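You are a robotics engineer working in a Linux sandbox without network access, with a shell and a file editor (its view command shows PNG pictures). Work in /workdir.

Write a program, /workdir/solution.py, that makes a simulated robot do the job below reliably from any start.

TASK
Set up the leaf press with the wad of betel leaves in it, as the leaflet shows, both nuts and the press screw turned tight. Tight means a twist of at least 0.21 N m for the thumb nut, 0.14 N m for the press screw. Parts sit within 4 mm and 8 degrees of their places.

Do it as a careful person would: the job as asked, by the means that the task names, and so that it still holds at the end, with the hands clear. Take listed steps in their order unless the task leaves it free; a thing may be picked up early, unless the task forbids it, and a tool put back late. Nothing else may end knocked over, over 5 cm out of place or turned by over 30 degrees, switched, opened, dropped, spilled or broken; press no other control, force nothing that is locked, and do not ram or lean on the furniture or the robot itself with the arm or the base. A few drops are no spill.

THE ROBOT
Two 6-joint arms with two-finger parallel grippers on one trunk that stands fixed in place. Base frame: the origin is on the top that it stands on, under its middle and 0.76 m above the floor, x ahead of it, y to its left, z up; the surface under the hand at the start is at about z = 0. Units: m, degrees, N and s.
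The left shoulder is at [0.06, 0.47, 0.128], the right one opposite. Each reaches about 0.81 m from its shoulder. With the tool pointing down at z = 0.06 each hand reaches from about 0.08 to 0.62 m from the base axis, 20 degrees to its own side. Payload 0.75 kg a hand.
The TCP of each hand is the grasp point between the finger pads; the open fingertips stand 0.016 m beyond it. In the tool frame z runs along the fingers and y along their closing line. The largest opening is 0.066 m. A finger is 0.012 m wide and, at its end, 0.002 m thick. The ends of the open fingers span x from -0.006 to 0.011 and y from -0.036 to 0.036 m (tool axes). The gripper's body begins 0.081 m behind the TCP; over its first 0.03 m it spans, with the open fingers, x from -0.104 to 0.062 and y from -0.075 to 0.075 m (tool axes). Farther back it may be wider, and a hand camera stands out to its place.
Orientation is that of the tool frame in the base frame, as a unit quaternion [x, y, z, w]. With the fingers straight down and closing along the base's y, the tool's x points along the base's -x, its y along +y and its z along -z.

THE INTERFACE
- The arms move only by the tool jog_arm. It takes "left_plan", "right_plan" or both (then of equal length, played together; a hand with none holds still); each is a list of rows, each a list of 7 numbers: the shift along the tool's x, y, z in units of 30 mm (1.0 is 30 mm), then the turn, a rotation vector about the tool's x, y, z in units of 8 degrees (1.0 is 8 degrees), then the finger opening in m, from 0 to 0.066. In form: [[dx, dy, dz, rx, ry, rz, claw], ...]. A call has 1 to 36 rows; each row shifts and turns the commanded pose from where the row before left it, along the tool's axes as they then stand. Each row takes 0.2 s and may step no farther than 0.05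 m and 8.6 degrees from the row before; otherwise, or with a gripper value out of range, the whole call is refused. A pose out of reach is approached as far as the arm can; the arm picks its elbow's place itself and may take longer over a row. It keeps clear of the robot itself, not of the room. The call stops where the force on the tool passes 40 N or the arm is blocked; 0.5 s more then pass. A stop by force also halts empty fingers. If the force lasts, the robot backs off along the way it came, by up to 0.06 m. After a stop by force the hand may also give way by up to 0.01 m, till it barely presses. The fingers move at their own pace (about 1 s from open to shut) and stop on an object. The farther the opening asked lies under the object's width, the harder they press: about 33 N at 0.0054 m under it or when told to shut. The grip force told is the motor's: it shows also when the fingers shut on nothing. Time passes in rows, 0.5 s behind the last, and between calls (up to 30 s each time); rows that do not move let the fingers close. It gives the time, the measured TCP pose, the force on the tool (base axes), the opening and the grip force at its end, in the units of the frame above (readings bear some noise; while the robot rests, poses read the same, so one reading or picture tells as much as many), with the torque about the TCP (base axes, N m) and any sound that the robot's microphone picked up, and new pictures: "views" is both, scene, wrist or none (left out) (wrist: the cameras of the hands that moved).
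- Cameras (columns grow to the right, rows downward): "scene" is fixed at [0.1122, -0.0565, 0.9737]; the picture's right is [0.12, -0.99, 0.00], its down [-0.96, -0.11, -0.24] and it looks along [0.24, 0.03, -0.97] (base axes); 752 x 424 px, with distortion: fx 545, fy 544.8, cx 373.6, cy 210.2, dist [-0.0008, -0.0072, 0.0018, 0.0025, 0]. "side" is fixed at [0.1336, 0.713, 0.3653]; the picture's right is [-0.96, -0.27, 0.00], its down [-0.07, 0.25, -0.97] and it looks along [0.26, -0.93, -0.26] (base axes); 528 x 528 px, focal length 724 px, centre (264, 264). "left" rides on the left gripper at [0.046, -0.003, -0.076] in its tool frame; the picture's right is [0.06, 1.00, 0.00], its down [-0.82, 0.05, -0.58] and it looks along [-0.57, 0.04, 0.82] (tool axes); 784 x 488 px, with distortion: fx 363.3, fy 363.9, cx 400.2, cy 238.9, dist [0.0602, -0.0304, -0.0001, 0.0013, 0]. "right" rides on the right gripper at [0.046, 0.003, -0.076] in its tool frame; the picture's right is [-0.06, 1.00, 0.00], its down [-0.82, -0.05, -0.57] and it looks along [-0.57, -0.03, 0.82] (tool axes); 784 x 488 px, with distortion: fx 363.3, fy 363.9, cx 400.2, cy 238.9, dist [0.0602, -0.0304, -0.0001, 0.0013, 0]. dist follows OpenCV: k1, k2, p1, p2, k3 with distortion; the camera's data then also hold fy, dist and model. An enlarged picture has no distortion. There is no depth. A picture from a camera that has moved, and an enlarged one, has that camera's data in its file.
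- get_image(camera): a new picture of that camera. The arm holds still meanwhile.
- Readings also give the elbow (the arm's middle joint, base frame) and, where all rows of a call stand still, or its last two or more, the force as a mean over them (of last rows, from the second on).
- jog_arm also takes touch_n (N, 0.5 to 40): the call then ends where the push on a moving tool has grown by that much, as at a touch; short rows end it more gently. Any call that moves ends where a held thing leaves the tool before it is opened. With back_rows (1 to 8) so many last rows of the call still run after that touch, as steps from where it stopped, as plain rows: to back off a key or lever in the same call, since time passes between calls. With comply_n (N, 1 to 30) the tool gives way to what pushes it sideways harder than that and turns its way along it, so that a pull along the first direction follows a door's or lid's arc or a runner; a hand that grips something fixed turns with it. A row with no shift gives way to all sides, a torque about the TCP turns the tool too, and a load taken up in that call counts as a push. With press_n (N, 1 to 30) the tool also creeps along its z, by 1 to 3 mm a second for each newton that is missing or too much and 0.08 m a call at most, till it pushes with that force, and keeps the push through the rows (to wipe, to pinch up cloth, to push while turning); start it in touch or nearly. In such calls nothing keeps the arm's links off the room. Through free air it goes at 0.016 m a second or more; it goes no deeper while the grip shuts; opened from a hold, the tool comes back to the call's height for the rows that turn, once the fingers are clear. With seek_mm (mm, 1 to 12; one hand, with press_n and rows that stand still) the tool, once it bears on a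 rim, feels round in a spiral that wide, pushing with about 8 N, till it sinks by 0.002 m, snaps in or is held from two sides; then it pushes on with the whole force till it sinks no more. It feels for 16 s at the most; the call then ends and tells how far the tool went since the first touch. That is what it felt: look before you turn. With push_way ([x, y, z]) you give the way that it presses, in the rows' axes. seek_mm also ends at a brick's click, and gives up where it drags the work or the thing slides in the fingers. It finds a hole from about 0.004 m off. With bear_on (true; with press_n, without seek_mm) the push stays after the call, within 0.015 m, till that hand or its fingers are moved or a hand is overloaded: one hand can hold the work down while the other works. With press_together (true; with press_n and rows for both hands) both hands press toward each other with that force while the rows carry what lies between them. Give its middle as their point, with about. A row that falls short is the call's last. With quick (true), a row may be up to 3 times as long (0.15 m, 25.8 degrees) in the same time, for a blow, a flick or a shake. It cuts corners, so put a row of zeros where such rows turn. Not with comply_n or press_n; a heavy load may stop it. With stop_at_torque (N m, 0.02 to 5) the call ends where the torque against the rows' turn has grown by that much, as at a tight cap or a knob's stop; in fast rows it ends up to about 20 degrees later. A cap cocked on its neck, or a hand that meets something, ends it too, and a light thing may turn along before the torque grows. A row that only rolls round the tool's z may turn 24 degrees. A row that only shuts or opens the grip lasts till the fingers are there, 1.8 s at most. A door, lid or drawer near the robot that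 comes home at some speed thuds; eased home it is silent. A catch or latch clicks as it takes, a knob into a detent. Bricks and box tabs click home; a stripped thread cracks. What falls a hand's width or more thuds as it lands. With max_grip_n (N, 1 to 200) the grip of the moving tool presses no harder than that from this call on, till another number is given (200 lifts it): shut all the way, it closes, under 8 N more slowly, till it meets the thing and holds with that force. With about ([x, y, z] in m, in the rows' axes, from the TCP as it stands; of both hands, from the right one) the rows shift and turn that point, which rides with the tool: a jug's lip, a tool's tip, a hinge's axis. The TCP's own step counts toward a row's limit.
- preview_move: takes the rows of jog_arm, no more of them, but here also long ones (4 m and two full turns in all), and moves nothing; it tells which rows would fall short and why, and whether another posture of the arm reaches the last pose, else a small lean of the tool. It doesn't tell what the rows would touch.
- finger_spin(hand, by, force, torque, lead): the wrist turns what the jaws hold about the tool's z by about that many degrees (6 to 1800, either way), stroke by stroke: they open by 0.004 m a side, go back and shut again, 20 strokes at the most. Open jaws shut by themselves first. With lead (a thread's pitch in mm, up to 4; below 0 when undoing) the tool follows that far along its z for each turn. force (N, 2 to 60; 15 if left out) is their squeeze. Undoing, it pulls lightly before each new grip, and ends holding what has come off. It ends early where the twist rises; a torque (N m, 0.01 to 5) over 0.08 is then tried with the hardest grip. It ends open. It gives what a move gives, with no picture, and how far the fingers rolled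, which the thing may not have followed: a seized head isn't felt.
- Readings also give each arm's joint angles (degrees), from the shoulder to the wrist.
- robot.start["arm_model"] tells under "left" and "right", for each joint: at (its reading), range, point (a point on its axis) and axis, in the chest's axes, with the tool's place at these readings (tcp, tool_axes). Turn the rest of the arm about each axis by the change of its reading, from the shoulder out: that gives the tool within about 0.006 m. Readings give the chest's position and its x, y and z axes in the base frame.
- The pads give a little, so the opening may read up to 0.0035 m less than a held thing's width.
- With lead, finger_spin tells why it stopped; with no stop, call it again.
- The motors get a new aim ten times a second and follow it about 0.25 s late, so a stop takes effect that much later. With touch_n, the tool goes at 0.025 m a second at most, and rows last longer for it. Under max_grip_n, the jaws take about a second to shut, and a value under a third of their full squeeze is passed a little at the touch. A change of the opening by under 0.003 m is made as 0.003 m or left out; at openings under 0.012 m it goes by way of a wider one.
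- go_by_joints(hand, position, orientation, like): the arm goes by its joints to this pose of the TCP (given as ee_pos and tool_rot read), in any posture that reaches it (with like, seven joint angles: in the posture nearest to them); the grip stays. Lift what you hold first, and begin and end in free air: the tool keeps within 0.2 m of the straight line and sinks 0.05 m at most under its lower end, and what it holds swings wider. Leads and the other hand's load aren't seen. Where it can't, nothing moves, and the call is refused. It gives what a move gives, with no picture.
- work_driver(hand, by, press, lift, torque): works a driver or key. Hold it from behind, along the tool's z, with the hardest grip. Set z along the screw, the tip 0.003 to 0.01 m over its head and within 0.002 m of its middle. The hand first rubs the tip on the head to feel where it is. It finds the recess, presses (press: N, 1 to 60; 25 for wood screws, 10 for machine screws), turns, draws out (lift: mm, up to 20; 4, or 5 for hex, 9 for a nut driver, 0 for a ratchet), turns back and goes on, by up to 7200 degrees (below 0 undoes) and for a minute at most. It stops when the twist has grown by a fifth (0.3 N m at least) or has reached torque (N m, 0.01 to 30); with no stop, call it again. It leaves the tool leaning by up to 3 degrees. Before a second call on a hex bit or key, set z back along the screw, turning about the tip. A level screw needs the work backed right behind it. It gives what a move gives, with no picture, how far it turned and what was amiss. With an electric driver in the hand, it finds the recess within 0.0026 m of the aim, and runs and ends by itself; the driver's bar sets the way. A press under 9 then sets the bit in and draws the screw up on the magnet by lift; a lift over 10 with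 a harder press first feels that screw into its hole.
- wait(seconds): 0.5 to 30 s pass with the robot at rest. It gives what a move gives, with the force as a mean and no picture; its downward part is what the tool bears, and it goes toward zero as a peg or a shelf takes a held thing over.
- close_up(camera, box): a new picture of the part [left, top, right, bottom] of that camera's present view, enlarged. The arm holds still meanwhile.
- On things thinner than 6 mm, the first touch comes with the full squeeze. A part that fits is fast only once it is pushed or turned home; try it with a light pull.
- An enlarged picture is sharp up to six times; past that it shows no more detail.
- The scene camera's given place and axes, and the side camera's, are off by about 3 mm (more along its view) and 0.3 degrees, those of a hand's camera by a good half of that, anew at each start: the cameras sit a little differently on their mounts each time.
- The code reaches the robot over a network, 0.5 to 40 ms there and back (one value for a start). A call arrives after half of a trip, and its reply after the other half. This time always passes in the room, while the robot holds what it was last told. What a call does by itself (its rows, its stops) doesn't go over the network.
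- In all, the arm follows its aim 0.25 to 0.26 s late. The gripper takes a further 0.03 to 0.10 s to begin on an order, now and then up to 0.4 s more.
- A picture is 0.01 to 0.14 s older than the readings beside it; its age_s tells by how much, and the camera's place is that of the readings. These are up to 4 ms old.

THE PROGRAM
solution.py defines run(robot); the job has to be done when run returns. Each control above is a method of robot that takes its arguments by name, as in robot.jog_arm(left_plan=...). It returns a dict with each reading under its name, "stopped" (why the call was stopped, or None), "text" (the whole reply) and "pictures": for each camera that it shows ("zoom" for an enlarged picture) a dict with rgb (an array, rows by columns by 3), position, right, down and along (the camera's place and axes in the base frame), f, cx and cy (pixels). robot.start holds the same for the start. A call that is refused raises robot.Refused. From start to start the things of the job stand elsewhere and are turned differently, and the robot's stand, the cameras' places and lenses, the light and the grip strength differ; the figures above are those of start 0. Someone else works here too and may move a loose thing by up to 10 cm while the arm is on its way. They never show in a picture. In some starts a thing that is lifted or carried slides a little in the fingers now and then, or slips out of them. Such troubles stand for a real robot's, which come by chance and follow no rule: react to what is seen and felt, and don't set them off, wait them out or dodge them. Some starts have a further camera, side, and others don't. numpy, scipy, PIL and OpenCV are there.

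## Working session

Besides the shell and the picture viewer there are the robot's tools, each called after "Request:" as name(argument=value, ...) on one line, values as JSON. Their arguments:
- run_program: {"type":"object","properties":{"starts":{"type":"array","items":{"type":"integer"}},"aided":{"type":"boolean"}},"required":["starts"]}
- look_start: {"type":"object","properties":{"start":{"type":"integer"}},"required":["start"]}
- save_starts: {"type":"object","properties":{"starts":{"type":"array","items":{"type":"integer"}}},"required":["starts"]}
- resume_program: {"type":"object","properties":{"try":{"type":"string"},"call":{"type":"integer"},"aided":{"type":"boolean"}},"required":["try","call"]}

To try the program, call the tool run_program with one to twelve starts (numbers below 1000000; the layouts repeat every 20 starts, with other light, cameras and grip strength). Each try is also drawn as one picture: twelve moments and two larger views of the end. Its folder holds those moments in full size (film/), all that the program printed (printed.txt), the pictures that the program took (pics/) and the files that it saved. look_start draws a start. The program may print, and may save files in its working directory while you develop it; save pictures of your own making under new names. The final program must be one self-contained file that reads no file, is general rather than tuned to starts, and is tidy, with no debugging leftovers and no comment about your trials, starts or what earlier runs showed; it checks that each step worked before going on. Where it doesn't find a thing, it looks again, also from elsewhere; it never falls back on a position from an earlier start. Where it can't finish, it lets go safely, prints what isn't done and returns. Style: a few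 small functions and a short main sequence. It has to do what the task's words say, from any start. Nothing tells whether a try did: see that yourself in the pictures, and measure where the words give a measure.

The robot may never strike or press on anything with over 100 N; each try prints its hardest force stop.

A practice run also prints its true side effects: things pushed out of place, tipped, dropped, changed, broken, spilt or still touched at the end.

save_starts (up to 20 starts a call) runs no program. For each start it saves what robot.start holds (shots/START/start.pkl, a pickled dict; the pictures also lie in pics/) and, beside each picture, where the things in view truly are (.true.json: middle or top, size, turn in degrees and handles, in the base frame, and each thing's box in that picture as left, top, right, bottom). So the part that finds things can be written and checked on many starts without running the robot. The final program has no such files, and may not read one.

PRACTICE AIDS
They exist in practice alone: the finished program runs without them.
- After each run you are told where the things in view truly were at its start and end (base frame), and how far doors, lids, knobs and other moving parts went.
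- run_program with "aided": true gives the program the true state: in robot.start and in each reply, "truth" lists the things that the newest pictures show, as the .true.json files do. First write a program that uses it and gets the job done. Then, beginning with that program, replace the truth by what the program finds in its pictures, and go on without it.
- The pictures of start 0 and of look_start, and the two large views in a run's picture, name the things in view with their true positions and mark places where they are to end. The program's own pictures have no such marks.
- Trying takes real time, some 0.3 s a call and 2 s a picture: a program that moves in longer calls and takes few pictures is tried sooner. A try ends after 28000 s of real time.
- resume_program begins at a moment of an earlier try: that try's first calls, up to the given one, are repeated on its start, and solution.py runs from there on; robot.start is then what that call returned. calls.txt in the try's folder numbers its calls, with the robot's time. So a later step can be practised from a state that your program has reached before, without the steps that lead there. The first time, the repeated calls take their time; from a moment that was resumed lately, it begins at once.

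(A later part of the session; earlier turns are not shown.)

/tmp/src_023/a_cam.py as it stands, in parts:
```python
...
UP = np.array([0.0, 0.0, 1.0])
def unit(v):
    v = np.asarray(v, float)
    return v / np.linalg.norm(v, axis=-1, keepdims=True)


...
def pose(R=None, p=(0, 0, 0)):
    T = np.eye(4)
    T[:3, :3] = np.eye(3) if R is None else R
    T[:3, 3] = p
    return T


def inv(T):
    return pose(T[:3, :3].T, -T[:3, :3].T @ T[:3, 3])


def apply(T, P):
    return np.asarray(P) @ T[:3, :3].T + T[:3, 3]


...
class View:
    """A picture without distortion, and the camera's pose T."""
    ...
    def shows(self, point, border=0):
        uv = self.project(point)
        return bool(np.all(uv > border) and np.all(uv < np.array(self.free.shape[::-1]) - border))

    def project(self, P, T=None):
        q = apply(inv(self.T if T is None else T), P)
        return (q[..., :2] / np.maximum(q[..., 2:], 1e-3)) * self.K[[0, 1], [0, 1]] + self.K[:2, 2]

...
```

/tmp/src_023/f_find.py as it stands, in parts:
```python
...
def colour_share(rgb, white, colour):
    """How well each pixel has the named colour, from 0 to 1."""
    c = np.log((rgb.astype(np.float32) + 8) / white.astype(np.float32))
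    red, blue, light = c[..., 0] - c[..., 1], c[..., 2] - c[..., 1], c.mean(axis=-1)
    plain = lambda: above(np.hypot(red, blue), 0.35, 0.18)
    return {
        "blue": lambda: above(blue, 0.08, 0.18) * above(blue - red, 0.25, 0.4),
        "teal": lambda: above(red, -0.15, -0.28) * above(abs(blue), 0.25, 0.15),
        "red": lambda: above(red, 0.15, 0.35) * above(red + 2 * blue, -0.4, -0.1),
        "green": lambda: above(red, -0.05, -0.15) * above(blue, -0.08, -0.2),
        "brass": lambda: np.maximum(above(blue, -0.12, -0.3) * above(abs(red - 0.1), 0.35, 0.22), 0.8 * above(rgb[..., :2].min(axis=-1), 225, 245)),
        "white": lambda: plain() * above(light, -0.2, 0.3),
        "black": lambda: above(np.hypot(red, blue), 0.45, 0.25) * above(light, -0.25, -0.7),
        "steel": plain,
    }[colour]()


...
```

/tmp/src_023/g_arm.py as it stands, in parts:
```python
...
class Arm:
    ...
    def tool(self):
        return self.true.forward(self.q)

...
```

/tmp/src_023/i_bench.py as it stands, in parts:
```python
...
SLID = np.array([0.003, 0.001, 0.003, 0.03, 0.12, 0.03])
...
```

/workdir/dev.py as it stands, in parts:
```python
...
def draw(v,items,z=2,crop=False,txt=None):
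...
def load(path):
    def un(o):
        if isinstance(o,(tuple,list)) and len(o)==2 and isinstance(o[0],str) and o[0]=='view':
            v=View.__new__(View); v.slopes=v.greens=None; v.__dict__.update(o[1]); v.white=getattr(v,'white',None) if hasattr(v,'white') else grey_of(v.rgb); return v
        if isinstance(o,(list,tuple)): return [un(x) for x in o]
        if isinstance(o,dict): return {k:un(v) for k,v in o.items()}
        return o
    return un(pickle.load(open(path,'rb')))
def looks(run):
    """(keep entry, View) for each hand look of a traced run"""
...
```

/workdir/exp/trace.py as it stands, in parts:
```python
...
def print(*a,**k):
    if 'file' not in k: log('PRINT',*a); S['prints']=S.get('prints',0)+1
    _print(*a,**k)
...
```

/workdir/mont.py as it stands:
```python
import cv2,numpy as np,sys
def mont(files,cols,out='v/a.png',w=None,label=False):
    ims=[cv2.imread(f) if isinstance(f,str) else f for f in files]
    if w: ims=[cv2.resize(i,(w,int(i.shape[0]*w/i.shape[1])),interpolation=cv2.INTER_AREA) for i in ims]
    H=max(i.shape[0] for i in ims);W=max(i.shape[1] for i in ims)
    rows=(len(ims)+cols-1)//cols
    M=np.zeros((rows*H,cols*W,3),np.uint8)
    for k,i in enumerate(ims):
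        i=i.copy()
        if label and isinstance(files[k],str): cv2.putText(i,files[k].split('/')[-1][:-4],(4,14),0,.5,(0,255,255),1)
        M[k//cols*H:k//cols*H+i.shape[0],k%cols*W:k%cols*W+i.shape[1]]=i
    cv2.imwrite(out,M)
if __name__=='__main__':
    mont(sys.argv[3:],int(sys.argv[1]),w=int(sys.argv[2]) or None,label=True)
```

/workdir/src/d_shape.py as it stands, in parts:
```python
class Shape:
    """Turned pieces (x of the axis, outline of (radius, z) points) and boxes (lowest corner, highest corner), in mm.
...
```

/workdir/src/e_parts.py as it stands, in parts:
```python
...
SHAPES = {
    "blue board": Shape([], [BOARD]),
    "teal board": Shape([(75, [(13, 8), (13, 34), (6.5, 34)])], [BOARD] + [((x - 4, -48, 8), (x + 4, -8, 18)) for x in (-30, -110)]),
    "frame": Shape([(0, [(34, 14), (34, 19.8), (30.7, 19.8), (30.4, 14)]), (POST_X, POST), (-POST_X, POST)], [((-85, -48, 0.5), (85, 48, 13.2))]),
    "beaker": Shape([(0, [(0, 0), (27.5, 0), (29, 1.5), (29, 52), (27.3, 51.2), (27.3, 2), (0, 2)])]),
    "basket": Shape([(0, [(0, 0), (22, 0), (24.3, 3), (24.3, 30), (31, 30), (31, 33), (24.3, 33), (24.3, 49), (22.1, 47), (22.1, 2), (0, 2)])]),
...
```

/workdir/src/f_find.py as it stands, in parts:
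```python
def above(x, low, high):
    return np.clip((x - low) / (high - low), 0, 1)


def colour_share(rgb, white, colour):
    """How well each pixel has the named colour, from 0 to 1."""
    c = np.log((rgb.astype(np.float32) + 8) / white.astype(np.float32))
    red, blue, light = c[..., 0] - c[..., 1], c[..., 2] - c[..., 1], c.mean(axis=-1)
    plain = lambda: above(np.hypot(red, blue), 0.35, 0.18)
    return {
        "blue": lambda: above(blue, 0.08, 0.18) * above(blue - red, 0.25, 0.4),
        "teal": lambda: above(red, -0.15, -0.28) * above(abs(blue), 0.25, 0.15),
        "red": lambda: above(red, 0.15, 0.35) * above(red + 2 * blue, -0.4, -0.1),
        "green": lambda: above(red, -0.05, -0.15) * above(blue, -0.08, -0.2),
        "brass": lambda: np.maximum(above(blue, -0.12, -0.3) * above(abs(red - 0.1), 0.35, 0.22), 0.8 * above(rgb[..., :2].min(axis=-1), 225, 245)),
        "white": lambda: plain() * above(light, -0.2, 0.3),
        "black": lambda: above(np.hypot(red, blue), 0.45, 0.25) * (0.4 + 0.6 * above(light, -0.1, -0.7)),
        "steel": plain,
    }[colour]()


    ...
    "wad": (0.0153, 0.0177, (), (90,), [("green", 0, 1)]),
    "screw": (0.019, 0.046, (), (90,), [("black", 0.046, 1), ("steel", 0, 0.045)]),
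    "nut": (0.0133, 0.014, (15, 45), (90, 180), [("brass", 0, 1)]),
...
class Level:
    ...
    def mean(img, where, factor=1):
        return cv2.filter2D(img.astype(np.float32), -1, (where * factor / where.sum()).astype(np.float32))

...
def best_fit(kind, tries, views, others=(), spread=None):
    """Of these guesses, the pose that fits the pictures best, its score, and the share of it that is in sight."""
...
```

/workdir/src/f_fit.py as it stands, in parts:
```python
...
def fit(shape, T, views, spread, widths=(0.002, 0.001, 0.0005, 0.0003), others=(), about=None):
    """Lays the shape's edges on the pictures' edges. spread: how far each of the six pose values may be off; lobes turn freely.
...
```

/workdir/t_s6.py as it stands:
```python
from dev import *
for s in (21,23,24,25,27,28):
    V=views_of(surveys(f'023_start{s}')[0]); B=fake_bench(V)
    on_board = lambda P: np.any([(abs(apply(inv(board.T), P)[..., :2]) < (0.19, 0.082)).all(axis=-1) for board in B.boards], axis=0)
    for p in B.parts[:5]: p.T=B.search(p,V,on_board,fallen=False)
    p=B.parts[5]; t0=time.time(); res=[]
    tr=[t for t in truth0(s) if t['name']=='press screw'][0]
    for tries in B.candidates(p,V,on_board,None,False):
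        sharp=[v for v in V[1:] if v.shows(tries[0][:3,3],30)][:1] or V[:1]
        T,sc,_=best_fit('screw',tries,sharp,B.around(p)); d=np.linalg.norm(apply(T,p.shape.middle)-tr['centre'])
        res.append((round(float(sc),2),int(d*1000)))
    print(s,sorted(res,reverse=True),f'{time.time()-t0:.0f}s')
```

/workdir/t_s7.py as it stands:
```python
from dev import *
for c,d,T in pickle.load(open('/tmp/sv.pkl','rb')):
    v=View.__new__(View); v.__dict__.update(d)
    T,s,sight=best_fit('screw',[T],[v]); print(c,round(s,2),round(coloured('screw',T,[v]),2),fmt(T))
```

```bash
cd /workdir; cat > t_n2.py <<'E'
from dev import *
V=[]
for s in (21,23,24,25,27,28):
  n=0
  for k,get in looks(f'023_start{s}'):
    if k['held']: continue
    for t in k['truth']:
        if t['name']=='thumb nut' and t['tilt']==0 and round(t['centre'][2]*1000) in (15,134):
            c=np.array(t['centre']); Ts=[T for kind,T in k['things'] if kind=='nut' and np.linalg.norm(T[:3,3]-c)<.018]
            d=np.linalg.norm(k['T'][:3,3]-c)
            if Ts and d<.2:
                v=get()
                if not v.shows(c,50): continue
                T=pose(p=(*Ts[0][:2,3],.008 if c[2]<.1 else .1272))
                T,f,sight=fit(SHAPES['nut'],T,[v],np.array([.01,.01,1e-5,1e-5,1e-5,1e-5]),(.003,.0015,.0008,.0004))
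                if f>.42 and sight>.8:
                    T2=fit(SHAPES['nut'],T,[v],np.array([.01,.01,.01,.01,.01,1e-5]),(.0015,.0008,.0004,.0003))[0]
                    u=v.project(c).astype(int); v.slopes=None
                    V.append((s,k['call'],dict(v.__dict__),T)); n+=1
                    print(s,k['call'],int(c[2]*1000),f'd{d*1000:.0f} f{f:.2f} dz{(T2-T)[2,3]*1000:.1f}',end=' | ')
    if n>=9: break
  print()
pickle.dump(V,open('/tmp/nv.pkl','wb'))
E
./py t_n2.py
```

```text
21 170 15 d196 f0.76 dz-1.4 | 21 211 15 d177 f0.76 dz-1.2 | 21 213 15 d179 f0.68 dz-1.1 | 21 215 15 d135 f0.65 dz-0.9 | 21 337 134 d100 f0.52 dz-2.0 | 21 358 134 d136 f0.66 dz-1.5 | 21 548 134 d98 f0.56 dz-1.1 | 21 561 134 d133 f0.63 dz-1.5 | 21 607 134 d179 f0.48 dz-0.5 | 21 607 134 d174 f0.66 dz-1.3 | 
23 370 15 d187 f0.59 dz-0.5 | 
24 410 134 d129 f0.52 dz-1.1 | 24 412 15 d177 f0.75 dz-1.3 | 24 414 15 d182 f0.73 dz-1.5 | 24 416 15 d135 f0.74 dz-0.7 | 24 451 134 d190 f0.51 dz-2.2 | 24 538 134 d130 f0.54 dz-0.9 | 24 540 134 d173 f0.61 dz1.2 | 24 542 134 d177 f0.64 dz-1.3 | 24 544 134 d134 f0.60 dz-1.1 | 
25 213 15 d174 f0.63 dz-0.2 | 25 215 15 d170 f0.72 dz-1.3 | 25 217 15 d125 f0.72 dz-0.9 | 25 346 134 d100 f0.56 dz-1.1 | 25 404 134 d106 f0.57 dz-1.0 | 25 459 134 d185 f0.63 dz-1.5 | 25 461 134 d186 f0.58 dz-0.6 | 25 463 134 d128 f0.64 dz-0.4 | 25 465 134 d128 f0.55 dz-0.0 | 
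27 206 15 d181 f0.57 dz-0.4 | 27 208 15 d179 f0.68 dz-2.2 | 27 210 15 d135 f0.70 dz-1.3 | 27 325 134 d104 f0.57 dz-1.0 | 27 339 134 d136 f0.63 dz-0.1 | 27 341 134 d177 f0.64 dz-1.5 | 27 343 134 d175 f0.48 dz-1.8 | 27 345 134 d135 f0.63 dz-1.1 | 27 347 134 d134 f0.56 dz0.2 | 
28 169 15 d159 f0.67 dz-2.1 | 28 213 15 d176 f0.68 dz-2.0 | 28 215 15 d175 f0.71 dz-1.0 | 28 226 15 d133 f0.64 dz-0.7 | 28 254 15 d131 f0.64 dz-0.2 | 28 410 134 d183 f0.59 dz-2.6 | 28 412 134 d182 f0.56 dz-2.9 | 28 414 134 d131 f0.48 dz2.2 | 28 416 134 d130 f0.51 dz-0.5 | 
```

```bash
cd /workdir; cat > t_n3.py <<'E'
from dev import *
V=[]
for s,c,d,T in pickle.load(open('/tmp/nv.pkl','rb')):
    v=View.__new__(View); v.__dict__.update(d); V.append((s,v,T))
def mk(h,hub,zb,rb,rt): return Shape([(0,[(h,0),(hub,0),(hub,zb),(rb,zb),(rt,14),(h,14)])])
FX=np.array([.01,.01,1e-5,1e-5,1e-5,1e-5])
def score(p):
    sh=mk(*p); return np.mean([fit(sh,T,[v],FX,(.0004,.0003))[1] for s,v,T in V])
def report(sh):
    dz=np.array([(fit(sh,T,[v],np.array([.01,.01,.01,.01,.01,1e-5]),(.0015,.0008,.0004,.0003))[0]-T)[2,3]*1000 for s,v,T in V]); print('dz',dz.mean().round(2),np.median(dz).round(2),dz.std().round(2))
p=np.array([4.2,8,4.6,13.6,13.1]); st=np.array([.1,.3,.3,.15,.1]); b=score(p); print(b); report(mk(*p))
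for it in range(3):
    for i in range(5):
        for s in (1,-1):
            while True:
                q=p.copy(); q[i]+=s*st[i]; c=score(q)
                if c>b: p,b=q,c
                else: break
    st*=.6; print(p,b)
report(mk(*p))
mont([draw(v,[(mk(*p),fit(mk(*p),T,[v],FX,(.0004,.0003))[0])],8,crop=300) for s,v,T in V[::5]][:10],5)
E
./py t_n3.py
```

```text
0.6033636624096799
dz -1.02 -1.1 0.88
[  4.20   8.60   5.80  13.60  13.00] 0.6479309773646253
[  4.20   7.88   5.80  13.69  13.00] 0.6544366812268352
[  4.20   8.10   6.02  13.64  13.00] 0.6606446355706415
dz 0.3 0.18 0.67
```

View /workdir/v/a.png

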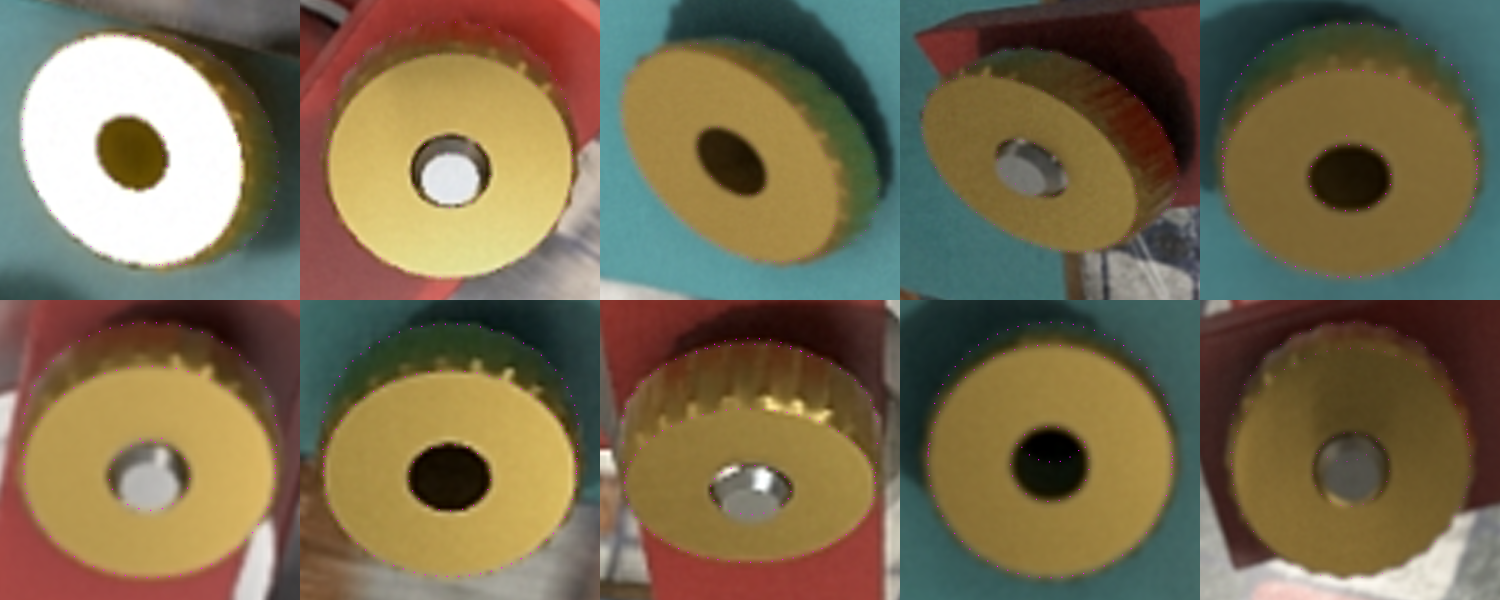

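```bash
cd /workdir; sed -i 's/"nut": Shape(.*/"nut": Shape([(0, [(4.2, 0), (8, 0), (8, 5.8), (13.65, 5.8), (13.02, 14), (4.2, 14)])]),/' src/e_parts.py
cat > t_n4.py <<'E'
from dev import *
for s in (21,23,24,25,27,28):
  L=list(looks(f'023_start{s}'))
  for i,(k,get) in enumerate(L):
    if not k['held'] or k['held'][0]!='nut': continue
    v=get(); tool=v.T@inv(k['eye']); ih=k['held'][1]
    own=copy.copy(v); own.T=k['eye']
    T,sc,_=best_fit('nut',[ih],[own],spread=SLID)
    old,new=[apply(tool@X,UP*.007)*1000 for X in (ih,T)]
    tr=min((np.array(t['centre'])*1000 for t in k['truth'] if t['name']=='thumb nut'),key=lambda c:np.linalg.norm(c-old))
    if old[2]<140: continue
    F=[T for kind,T in k['things'] if kind=='frame'][0]
    stud=min((apply(F,(x,0,.141))*1000 for x in (-.062,.062)),key=lambda p:np.linalg.norm(p-old))
    later=[np.array(t['centre'])*1000 for kk,_ in L[i:i+4] if not kk['held'] for t in kk['truth'] if t['name']=='thumb nut' and .139<t['centre'][2]<.143]
    ts=later[0] if later else np.array([304.2,-65.9,141])
    print(s,k['call'],f'{sc:.2f}','old err',(old-stud)-(tr-ts),'new err',(new-stud)-(tr-ts),'ray',unit(new/1000-v.eye))
E
./py t_n4.py
```

```text
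21 228 0.68 old err [ 1.05 -0.37 -0.42] new err [ 0.72  0.68 -0.44] ray [ 0.10 -0.43 -0.90]
21 232 0.70 old err [ 0.75 -0.10 -1.13] new err [ 0.55  0.72 -0.02] ray [ 0.12 -0.51 -0.85]
21 444 0.72 old err [ 0.70  0.66  0.90] new err [ 1.21 -0.10  1.22] ray [-0.47  0.79 -0.39]
21 449 0.71 old err [ 0.82  0.82  0.92] new err [ 1.04  0.54  1.04] ray [-0.45  0.80 -0.39]
23 231 0.73 old err [-1.06 -2.10  0.39] new err [-0.60 -1.88 -0.05] ray [ 0.63  0.26 -0.73]
23 235 0.71 old err [-1.30 -2.01  0.32] new err [-0.79 -1.82 -0.24] ray [ 0.62  0.26 -0.74]
24 297 0.58 old err [-0.44 -0.18  1.67] new err [-0.30 -0.59  0.88] ray [ 0.09 -0.47 -0.88]
24 301 0.63 old err [-0.09 -0.07  1.62] new err [ 0.01 -0.30  1.07] ray [ 0.09 -0.47 -0.88]
24 429 0.63 old err [-0.28  0.48  0.87] new err [-0.31  0.51  0.63] ray [ 0.12  0.47 -0.88]
24 435 0.63 old err [ 0.03  0.02  1.13] new err [ 0.04 -0.02  0.96] ray [ 0.12  0.49 -0.87]
25 229 0.62 old err [-0.27  0.08  0.20] new err [-0.21  0.01  0.06] ray [ 0.11 -0.43 -0.89]
25 232 0.62 old err [ 0.69  0.15  0.13] new err [ 0.62  0.34  0.33] ray [ 0.10 -0.43 -0.90]
27 223 0.67 old err [ 0.17  0.01  0.78] new err [ 0.26  0.11  0.46] ray [ 0.02  0.46 -0.89]
27 227 0.66 old err [-0.03 -0.25  0.90] new err [-0.02 -0.43  0.71] ray [ 0.03  0.49 -0.87]
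27 544 0.76 old err [  23.46 -106.74   -0.01] new err [  23.42 -106.59   -0.28] ray [ 0.32  0.65 -0.69]
27 548 0.74 old err [  23.06 -107.08   -0.29] new err [  23.11 -106.92   -0.51] ray [ 0.33  0.64 -0.70]
27 588 0.62 old err [-0.40  3.69  2.30] new err [-0.30  2.12  0.81] ray [-0.19 -0.51 -0.84]
27 591 0.42 old err [-0.08  2.11  2.71] new err [-0.21  1.88  3.51] ray [-0.03 -0.08 -1.00]
27 594 0.61 old err [-0.93  2.03  1.45] new err [-0.92  2.13  1.34] ray [-0.12 -0.20 -0.97]
28 267 0.72 old err [-1.56  0.98 -1.11] new err [-1.45  1.14 -1.69] ray [ 0.33  0.31 -0.89]
28 271 0.70 old err [ 0.74  1.04 -0.82] new err [ 0.92  1.16 -1.45] ray [ 0.35  0.31 -0.88]
28 459 0.64 old err [ 0.89 -0.54  0.45] new err [ 0.39 -0.71  0.65] ray [-0.10 -0.08 -0.99]
28 463 0.67 old err [ 1.29 -1.57  0.09] new err [ 1.40 -1.45  0.52] ray [-0.09 -0.06 -0.99]
```

```bash
cd /workdir; cat > t_n5.py <<'E'
from dev import *
STUD=Shape([(0,[(4.8,128),(4,128),(4,141.7),(2.8,143),(0,143)])])
ims=[]
for s in (21,23,24,25,27,28):
  L=list(looks(f'023_start{s}'))
  for i,(k,get) in enumerate(L):
    if not k['held'] or k['held'][0]!='nut': continue
    v=get(); tool=v.T@inv(k['eye']); N=tool@k['held'][1]
    if N[2,3]<.135 or (s==27 and k['call']<560 and k['call']>500): continue
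    F=[T for kind,T in k['things'] if kind=='frame'][0]
    others=[(SHAPES[kind],T) for kind,T in k['things'] if kind not in('frame','blue board','teal board')]+[(SHAPES['nut'],N)]
    F2,sc,sight=best_fit('frame',[F],[v],others)
    x=min((-.062,.062),key=lambda x:np.linalg.norm(apply(F,(x,0,.141))-N[:3,3]))
    S0=F@pose(p=(x,0,0)); S1=F2@pose(p=(x,0,0))
    S2,f,sg=fit(STUD,S0,[v],np.array([.003,.003,1e-5,1e-5,1e-5,1e-5]),(.0015,.0008,.0004,.0003),others[-1:])
    print(s,k['call'],f'frame {sc:.2f}/{sight:.2f}',(S1-S0)[:2,3]*1000,f'stud {f:.2f}/{sg:.2f}',(S2-S0)[:2,3]*1000)
    if len(ims)<10 and s in(23,21,28):
        im=draw(v,[(STUD,S2)],5); c=(v.project(apply(S0,UP*.14))+.5)*5
        ims.append(cv2.getRectSubPix(im,(300,300),(float(c[0]),float(c[1]))))
mont(ims,5)
E
./py t_n5.py
```

```text
21 228 frame 0.33/0.13 [ 0.54  0.68] stud 0.35/0.71 [ 0.84 -0.02]
21 232 frame 0.31/0.09 [ 0.39  0.94] stud 0.44/0.47 [ 0.64 -0.09]
21 444 frame 0.00/0.00 [ 0.00  0.00] stud 0.00/0.00 [ 0.00  0.00]
21 449 frame 0.00/0.00 [ 0.00  0.00] stud 0.00/0.00 [ 0.00  0.00]
23 231 frame 0.27/0.11 [-1.50 -2.15] stud 0.30/1.00 [ 0.25 -1.51]
23 235 frame 0.27/0.17 [-1.41 -1.96] stud 0.36/0.71 [ 1.05 -1.13]
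24 297 frame 0.32/0.12 [ 0.07  0.56] stud 0.47/0.87 [ 0.12  0.03]
24 301 frame 0.31/0.09 [-0.08  0.90] stud 0.61/0.17 [ 0.64 -0.22]
24 429 frame 0.33/0.16 [ 0.34  0.20] stud 0.42/0.64 [ 0.16  0.31]
24 435 frame 0.35/0.12 [ 0.54  0.20] stud 0.43/0.35 [ 0.55  0.33]
25 229 frame 0.24/0.11 [ 0.14  0.41] stud 0.49/0.81 [ 0.07  0.02]
25 232 frame 0.24/0.08 [ 0.37  0.63] stud 0.00/0.00 [ 0.00  0.00]
27 223 frame 0.38/0.39 [-0.01  0.65] stud 0.45/0.83 [-0.09  0.38]
27 227 frame 0.37/0.37 [-0.23  0.75] stud 0.42/0.33 [-0.18 -0.21]
27 588 frame 0.45/0.31 [-0.29  1.12] stud 0.40/0.48 [-0.28  1.38]
27 591 frame 0.19/0.19 [-1.77  0.23] stud 0.24/0.20 [-0.21  0.90]
27 594 frame 0.45/0.21 [-0.41  1.17] stud 0.00/0.00 [ 0.00  0.00]
28 267 frame 0.42/0.38 [-2.07  0.15] stud 0.41/0.77 [-2.19  0.22]
28 271 frame 0.45/0.34 [ 0.29  0.11] stud 0.56/0.12 [ 0.32  0.30]
28 459 frame 0.32/0.26 [ 0.04  0.20] stud 0.00/0.00 [ 0.00  0.00]
28 463 frame 0.34/0.22 [ 0.91 -0.71] stud 0.64/0.47 [ 1.18 -0.79]
```

View /workdir/v/a.png

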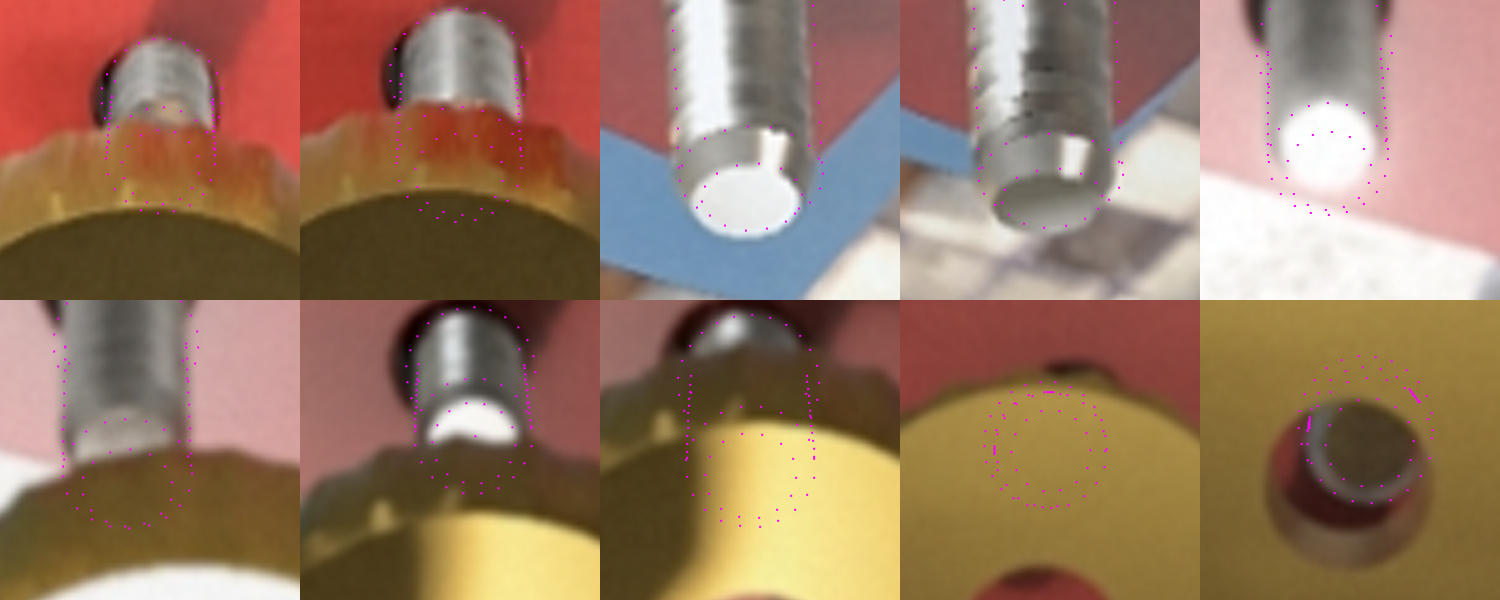

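```bash
cd /workdir; W=240 ./lg 023_start24 95 136 | sed 's/learnt \[[^|]*|/|/' | grep -v "travel" | cut -c1-200; echo; W=240 ./lg 023_start24 208 250 | sed 's/learnt \[[^|]*|/|/' | grep -v "travel" | cut -c1-200
```

```text
 98   ease left 0.5 [0.0 0.7 -0.5][0.2 0.1 -0.3] 29.7/1.4/3 23.9/1.6/2 18.7/2.0/3 12.6/0.2/2 6.8/1.1/2 1.0/1.4/3 0.5/0.7/2
100   fingers clasp 0 -> 32.0 4.1 [0.5 -0.4 0.2][-0.2 -0.2 0.0]
101   look l check_hand | wad [351, 108, 17] y-96 t0
101    fit check_hand wad 0.38/0.82 [-1.8 0.9 2.8][-0.0 0.0 0.0] loose
101    fit check_hand wad 0.34/0.72 [-0.1 0.1 0.0][0.0 -0.0 -0.0] 
102  route wad left lean 0 h8 stand [310.0 136.4 7.5] t0 y0 1.9s
104   look l check_hand | wad [313, 140, 46] y-78 t0
104    fit check_hand wad 0.41/0.80 [-1.4 0.7 2.7][-0.0 0.0 0.0] loose
104    fit check_hand wad 0.38/0.72 [0.3 -0.1 0.0][0.0 -0.0 -0.0] 
108   ease left 0.9 [0.3 0.0 -0.9][0.1 0.1 0.1] 11.5/0.3/3 4.1/1.4/2 2.6/1.2/2 0.9/0.3/2
109   look l check_hand | wad [312, 139, 30] y-78 t0
109    fit check_hand wad 0.38/0.80 [-2.1 0.8 3.2][-0.0 0.0 0.0] loose
109    fit check_hand wad 0.35/0.72 [0.0 -0.1 0.0][0.0 -0.0 -0.0] 
111   ease left 0.3 [0.0 -0.9 -0.3][-0.3 -0.2 0.2] 4.8/0.4/3 0.3/0.9/2
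115   ease left -0.0 [-1.1 0.3 0.0][0.1 0.0 0.0] 3.6/1.0/5 2.6/1.0/6 1.6/1.2/6 -0.0/1.1/6
117   fingers let_go 42 -> 41.6 0.0 [-0.0 0.3 0.1][0.1 -0.1 -0.2]
120   look l look_at | wad [313, 139, 17] y-76 t0
122   look l look_at | wad [313, 139, 17] y-76 t0
122    fit confirm piston 0.55/0.81 [0.3 -0.6 -1.3][0.3 0.5 -0.0] 
122  inspect wad 0.37 0.37 0.37 0.28 best [311.5 135.8 6.7] t0 y-0 lost: []
122  route wad left lean 0 h8 SEAT 0.2s
124   look l approach | wad [313, 139, 17] y-76 t0
124    fit approach wad 0.47/1.00 [-0.8 -0.3 -1.5][0.0 0.0 -0.0] 
131   ease left -2.1 [-0.5 -0.8 2.1][-0.1 0.3 -0.1] 31.6/0.8/3 25.4/0.8/3 19.3/0.4/3 12.5/1.9/1 7.8/1.4/4 2.0/1.5/2 -2.1/1.0/2
133   fingers clasp 0 -> 31.5 4.3 [0.3 -0.6 0.2][-0.2 -0.0 0.0]
134   look l check_hand | wad [313, 140, 17] y-75 t0
134    fit check_hand wad 0.36/0.68 [-0.3 -0.8 0.0][-0.0 -0.0 -0.0] 
135  route wad left lean 0 h5 SEAT 0.0s

209   ease left 0.0 [-0.1 -0.2 -0.1][-0.1 -0.1 -0.1] 31.1/1.1/0 25.1/0.5/4 19.4/0.9/4 12.6/0.2/4 7.3/0.7/3 2.2/0.5/3 0.0/0.3/3
211   fingers clasp 0 -> 30.9 32.2 [0.4 -0.1 0.3][0.1 -0.2 0.1]
212   look r check_hand | crossbar [200, -300, 15] y180 t39
212    fit check_hand crossbar 0.54/0.64 [-0.9 0.6 0.0][1.3 0.3 -0.6] 
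213  route crossbar right lean 18 h4 stand [385.0 -104.4 0.0] t0 y45 1.8s
215   look r check_hand | crossbar [385, -104, 31] y-135 t1
215    fit check_hand crossbar 0.48/0.64 [0.0 -0.0 0.0][0.2 -0.1 0.0] 
217   ease left 0.1 [1.5 1.1 -0.1][0.4 -0.4 0.0] 4.1/1.4/-0 0.1/1.9/-2
218   look r check_hand | crossbar [386, -103, 20] y-135 t1
218    fit check_hand crossbar 0.49/0.64 [0.0 0.0 0.0][-0.2 0.0 -0.0] 
220   ease left -0.9 [0.6 1.8 0.9][0.3 -0.2 0.1] 5.6/1.9/0 -0.9/1.9/-1
220   ease left -3.9 [0.6 1.8 3.9][0.3 -0.2 0.1] 
222   fingers let_go 41 -> 40.8 0.1 [2.6 -2.5 1.6][-0.1 -0.1 -0.3]
225   look r look_at | crossbar [388, -105, 7] y-135 t0
227   look r look_at | crossbar [388, -105, 7] y-135 t0
227  inspect crossbar 0.54 0.53 0.52 0.52 best [384.4 -108.0 -1.0] t2 y44 lost: []
227  route crossbar right lean 0 h3 SEAT 0.1s
229   look r approach | crossbar [388, -105, 7] y-135 t0
229    fit approach crossbar 0.60/0.77 [0.8 0.1 -0.5][-1.9 -1.7 0.2] 
245   ease left 0.2 [-1.2 -0.6 -0.2][-0.2 0.2 -0.2] 29.0/0.3/2 23.0/0.5/3 17.6/0.1/4 10.8/1.1/3 5.2/1.1/3 1.7/0.3/2 -1.7/1.8/2 4.0/1.7/-3 2.0/1.2/-1 1.1/0.8/2 -0.1/1.3/3 4.3/1.7/-4 1.4/1.1/-2 1.4/0.6/
247   fingers clasp 0 -> 29.9 31.7 [-0.5 0.8 -0.0][0.2 0.1 -0.1]
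248   look r check_hand | crossbar [388, -105, 7] y-135 t0
248    fit check_hand crossbar 0.52/0.71 [-0.4 0.1 0.0][0.7 -0.0 -0.1] 
249  route crossbar right lean 1 h3 SEAT 0.0s
```

```bash
cd /workdir; grep "===\|PRINT" runs/023_start28/log.txt | cut -c1-120;  W=240 ./lg 023_start28 211 266 | sed 's/learnt \[[^|]*|/|/' | grep -v "travel" | cut -c1-200;  W=240 ./lg 023_start28 350 380 | sed 's/learnt \[[^|]*|/|/' | grep -v "travel\|ease" | cut -c1-150
```

```text
  9 === MOUNT beaker t 0 cpu 23s
 45 === MOUNT basket t 0 cpu 32s
 92 === MOUNT wad t 0 cpu 42s
125 === MOUNT piston t 0 cpu 48s
162 === MOUNT crossbar t 0 cpu 55s
211 === MOUNT nut t 0 cpu 72s
217 PRINT Trying again: the nut isn't where it was.
237 PRINT Trying again: the nut left the fingers.
286 === TIGHTEN nut
383 PRINT Trying again: the fingers missed the nut.
390 PRINT Trying again: the frame has moved.
412 === TIGHTEN nut
440 === MOUNT nut t 0 cpu 132s
477 === TIGHTEN nut
570 PRINT Trying again: the fingers don't get round the nut.
577 === TIGHTEN nut
619 PRINT Trying again: the fingers missed the nut.
680 PRINT Trying again: the nut isn't to be found.
211   look r move | crossbar [291, -1, 124] y-77 t0
211    fit sits crossbar 0.55/0.73 [0.6 0.1 -2.5][-0.6 -0.2 0.1] 
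211  sits crossbar True
211 === MOUNT nut t 0 cpu 72s
213   look r look_at | nut [363, -228, 15] y-89 t0; nut [232, -146, 15] y-179 t0
215   look r look_at | nut [363, -228, 15] y-89 t0; nut [232, -146, 15] y-179 t0
215    fit confirm teal board 0.41/0.56 [1.4 -0.1 -0.4][0.0 -0.0 -0.1] 
215    fit confirm screw 0.24/0.55 [-0.9 -0.3 4.8][-0.1 -1.2 -1.5] 
215  inspect nut 0.66 0.65 0.65 0.26 best [230.0 -147.5 7.9] t1 y-0 lost: []
215  route nut right lean 0 h4 SEAT 1.0s
217   look r approach | nut [363, -228, 15] y-89 t0; nut [223, -191, 15] y-179 t0
217    fit approach nut 0.03/1.00 [0.8 -1.8 0.5][-3.1 -11.0 -0.1] 
217 PRINT Trying again: the nut isn't where it was.
219   fingers back_off 50 -> 49.5 0.1 [-0.3 1.2 0.1][0.3 0.1 -0.1]
222   look r look_at | nut [363, -228, 15] y-89 t0; nut [223, -191, 15] y-179 t0
224   look r look_at | nut [363, -228, 15] y-89 t0; nut [223, -191, 15] y-179 t0
224    fit confirm teal board 0.49/0.81 [0.9 -0.7 -0.3][0.0 0.0 -0.3] 
224    fit confirm frame 0.35/0.32 [1.6 2.9 -0.0][-0.0 -0.0 1.8] 
224    fit confirm screw 0.28/1.00 [-2.0 0.4 2.6][0.1 0.8 1.4] 
224    fit confirm nut 0.49/1.00 [5.7 -3.9 -2.6][-3.7 -2.5 -0.0] 
224  inspect nut 0.60 0.27 0.18 0.18 best [221.6 -192.6 7.9] t1 y-0 lost: []
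224  route nut right lean 0 h4 SEAT 1.0s
226   look r approach | nut [363, -228, 15] y-89 t0; nut [223, -191, 15] y-179 t0
226    fit approach nut 0.60/1.00 [0.1 0.2 -0.4][0.3 0.8 -0.0] 
233   ease left 0.5 [-0.0 -0.6 -0.5][0.1 0.1 0.3] 29.7/1.5/0 24.4/0.3/2 17.0/1.1/3 11.2/0.7/3 4.6/0.8/3 1.0/0.7/3 0.5/0.6/4
235   fingers clasp 0 -> 25.3 12.7 [0.2 0.4 0.1][0.2 -0.1 0.0]
236   look r check_hand | nut [363, -228, 15] y-89 t0; nut [225, -190, 15] y174 t0
236    fit check_hand nut 0.65/0.68 [-2.5 0.9 1.3][0.2 -0.4 -0.0] loose
236    fit check_hand nut 0.57/0.67 [-1.7 1.0 0.0][-0.1 0.3 0.0] 
237    ! jog_arm {} {'stopped': 'stopped in row 5 (right hand): the held thing left the tool; the commanded pose is now the measured one'}
237 PRINT Trying again: the nut left the fingers.
239   fingers back_off 10 -> 10.0 0.1 [-0.8 -1.0 0.4][-0.3 0.2 -0.0]
248    search survey frame 0.49 0.17 0.10 0.09 best [290.3 -2.2 -0.0] t0 y103 
248  survey sightings frame [290, 0, 72] y-76 t0; beaker [291, 0, 42] y-117 t0; basket [292, 0, 63] y141 t0; wad [292, 3, 51] y-118 t0; piston [293, -1, 82] y73 t0; crossbar [291, -1, 124] y-77 t0; nu
248    search sightings nut 0.73 0.39 0.35 0.28 best [221.8 -191.7 4.4] t3 y-1 
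250   look r look_at | nut [363, -228, 15] y-89 t0; nut [222, -191, 15] y173 t0
252   look r look_at | nut [363, -228, 15] y-89 t0; nut [222, -191, 15] y173 t0
252    fit confirm teal board 0.31/0.34 [1.3 -0.2 -0.1][-0.0 -0.0 0.0] 
252  inspect nut 0.68 0.68 0.68 0.26 best [220.1 -192.7 8.3] t1 y-0 lost: []
252  route nut right lean 0 h4 SEAT 1.0s
254   look r approach | nut [363, -228, 15] y-89 t0; nut [222, -191, 15] y173 t0
254    fit approach nut 0.60/1.00 [0.3 0.3 -0.5][0.5 0.5 0.0] 
261   ease left -0.2 [-0.6 0.1 0.2][0.3 0.2 0.3] 29.5/0.2/3 20.8/0.6/1 16.6/0.3/2 10.6/0.3/3 4.9/0.5/2 1.2/1.1/4 -0.2/0.6/2
263   fingers clasp 0 -> 25.3 12.4 [0.1 0.1 -0.0][0.1 0.0 0.0]
264   look r check_hand | nut [363, -228, 15] y-89 t0; nut [222, -191, 16] y166 t1
264    fit check_hand nut 0.62/0.65 [-0.5 0.2 0.0][0.0 0.6 -0.0] 
265  route nut right lean 1 h4 SEAT 0.0s
350   fingers clasp 0 -> 27.0 13.0 [-0.1 0.1 0.0][-0.0 0.1 0.0]
351   roll tighten 284 J6 141.6 twist 0.14 w25.3 F [2.5 4.5 0.0] [0.6 1.1 -0.8] 
353   fingers tighten 41 -> 41.3 0.1 [-0.1 -0.1 -0.1][0.1 0.1 0.0]
354   roll tighten -284 J6 -141.5 twist -0.10 w41.3 F [-1.6 -1.8 -0.5] [0.0 -1.1 -0.1] 
355   look r tighten | frame [290, 0, 72] y-76 t0; nut [363, -228, 15] y-89 t0; nut [305, -60, 135] y72 t0
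355    fit tighten nut 0.56/0.91 [0.1 0.1 0.1][0.0 -0.0 0.0] 
357   fingers clasp 0 -> 27.0 12.9 [-0.1 -0.0 -0.0][-0.0 -0.0 -0.1]
358    ! jog_arm {'stop_at_torque': 0.12} {'stopped': 'stopped in row 12 (right hand): the torque grew by the amount asked; the commanded pose is now 
358   roll tighten 284 J6 118.6 twist -0.12 w25.0 F [-3.1 -1.4 0.0] [-3.3 5.5 0.1] STOP
359   fingers wrench 0 -> 24.5 32.1 [-0.1 0.0 -0.0][0.0 -0.0 0.5]
360   roll wrench 2 J6 118.8 twist 0.23 w24.5 F [3.6 7.3 2.1] [-0.1 0.1 -0.0] 
361   roll wrench 2 J6 120.0 twist 0.27 w24.3 F [-1.1 -1.4 0.4] [0.0 0.2 0.0] 
362   roll wrench 2 J6 122.0 twist -0.04 w23.0 F [-2.0 1.2 -1.4] [0.0 1.3 0.2] 
363   roll wrench 2 J6 123.6 twist -0.02 w21.7 F [1.3 4.1 -0.6] [-0.5 1.0 0.6] 
364   roll wrench 2 J6 125.1 twist 0.01 w21.3 F [0.8 5.8 -0.4] [0.1 0.5 -0.0] 
365   roll wrench 2 J6 126.4 twist 0.02 w20.8 F [2.1 7.8 -0.6] [0.3 0.5 -0.1] 
366   roll wrench 2 J6 127.8 twist 0.03 w20.5 F [3.8 8.7 1.0] [0.1 0.3 0.0] 
367   roll wrench 2 J6 129.1 twist 0.11 w20.0 F [0.9 3.4 0.1] [-0.3 0.4 0.2] 
368   roll wrench 2 J6 131.1 twist 0.11 w19.8 F [1.2 6.4 -0.3] [0.5 -0.1 0.2] 
369   roll wrench 2 J6 132.1 twist 0.12 w19.5 F [1.3 5.6 -0.4] [-0.1 0.1 0.1] 
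370   roll wrench 2 J6 133.7 twist 0.11 w19.0 F [5.1 10.6 0.5] [0.5 0.6 -0.2] 
371   roll wrench 2 J6 135.2 twist 0.31 w19.0 F [1.8 6.7 0.5] [-0.0 -0.0 -0.0] 
372   roll wrench 2 J6 136.6 twist 0.33 w19.0 F [5.6 11.6 0.3] [0.2 -0.1 -0.0] 
373   roll wrench 2 J6 138.1 twist 0.35 w19.0 F [5.3 12.4 -0.1] [0.2 -0.1 0.1] 
374   roll wrench 2 J6 139.4 twist 0.34 w18.7 F [4.8 8.7 0.3] [0.2 -0.3 0.3] 
376   fingers tighten 41 -> 40.8 0.0 [-0.3 -1.5 -0.4][-0.5 0.1 -0.0]
377   roll tighten -281 J6 -141.9 twist -0.10 w40.8 F [-1.9 -2.9 0.0] [1.9 -2.7 4.2] 
378   look r tighten | frame [319, 0, 72] y-60 t0; nut [363, -228, 15] y-89 t0; nut [349, -54, 134] y-146 t0
378    fit confirm frame 0.02/0.33 [0.8 -1.1 0.0][-0.0 -0.0 0.3] 
378    fit tighten nut 0.17/0.91 [-1.1 0.7 0.6][-0.0 -0.0 -0.0] 
```

```bash
cd /workdir; python3 - <<'E'
p='src/f_find.py'; s=open(p).read()
s=s.replace("(0.4 + 0.6 * above(light, -0.1, -0.7)),","above(light, -0.25, -0.7),").replace('("black", 0.046, 1)','("black", 0.046, 0.061)')
open(p,'w').write(s)
E
./py t_s7.py; ./py t_s6.py | cut -c1-80; cat t_plan.py
```

```text
564 0.36 0.79 [ 356.20 -269.00   29.70] t88
566 0.37 0.81 [ 355.50 -269.20   28.90] t89
568 0.37 0.74 [ 356.70 -269.50   29.60] t88
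581 0.52 0.88 [254.80 -47.80 158.30] t1
585 0.48 0.83 [257.70 -45.70 143.40] t2
597 0.36 0.35 [253.80 -44.80 121.60] t4
599 0.39 0.59 [257.70 -44.80 119.00] t3
613 0.36 0.5 [257.00 -45.20 118.40] t2
615 0.29 0.28 [256.00 -48.30 121.40] t2
603 0.33 0.23 [ 245.20   61.10  121.10] t5
605 0.31 0.54 [ 241.00   60.70  119.20] t3
607 0.35 0.36 [ 239.90   59.60  120.60] t1
612 0.31 0.3 [ 240.40   60.50  120.50] t2
614 0.26 0.21 [ 240.10   59.50  120.50] t2
21 [(0.28, 16), (0.18, 162), (0.18, 38), (0.15, 418), (0.14, 403), (0.14, 166), 
23 [(0.38, 3), (0.13, 139), (0.13, 25), (0.12, 146), (0.12, 140), (0.11, 363), (
24 [(0.43, 7), (0.15, 102), (0.14, 94), (0.13, 493), (0.12, 24), (0.12, 17), (0.
25 [(0.4, 7), (0.21, 49), (0.15, 287), (0.14, 441), (0.14, 75), (0.14, 18), (0.1
27 [(0.4, 13), (0.13, 74), (0.12, 506), (0.12, 301), (0.12, 105), (0.12, 86), (0
28 [(0.34, 2), (0.23, 58), (0.19, 406), (0.18, 310), (0.17, 166), (0.16, 183), (
from t_why import *
for name,views,truth in scenes():
    B,parts=setup(name,views); print(name)
    for p in parts:
        if p.T is None: print('  ',p.kind,'not found'); p.T=p.seat.T; continue
        p.T=lifted(p.T,.003)
    for p in parts:
        t0=time.time(); out=[]
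        try:
            for i in range(4):
                arm,g,pl=route(B.arms,B.room(p),p)
                room=B.room(p)
                out.append(f"{arm.side[0]} l{np.degrees(np.arccos(-g.T[2,2])):.0f} c{g.cost:.1f} {best_spin(arm,g,room,p)[0]:.1f}+{best_spin(arm,g,room,p,pl)[0]:.1f} "+('SEAT' if pl is p.seat else str((pl.T[:2,3]*1000).round().astype(int))+f't{np.degrees(np.arccos(pl.T[2,2])):.0f}'))
                p.T=pl.T
                if pl is p.seat: break
        except Trouble as e: out.append(str(e))
        p.T=p.seat.T; p.seated=True
        if len(out)>1 or 'no way' in out[0] or p.kind in('crossbar','screw','nut'): print('  ',p.kind,' | '.join(out),round(time.time()-t0,1))
```

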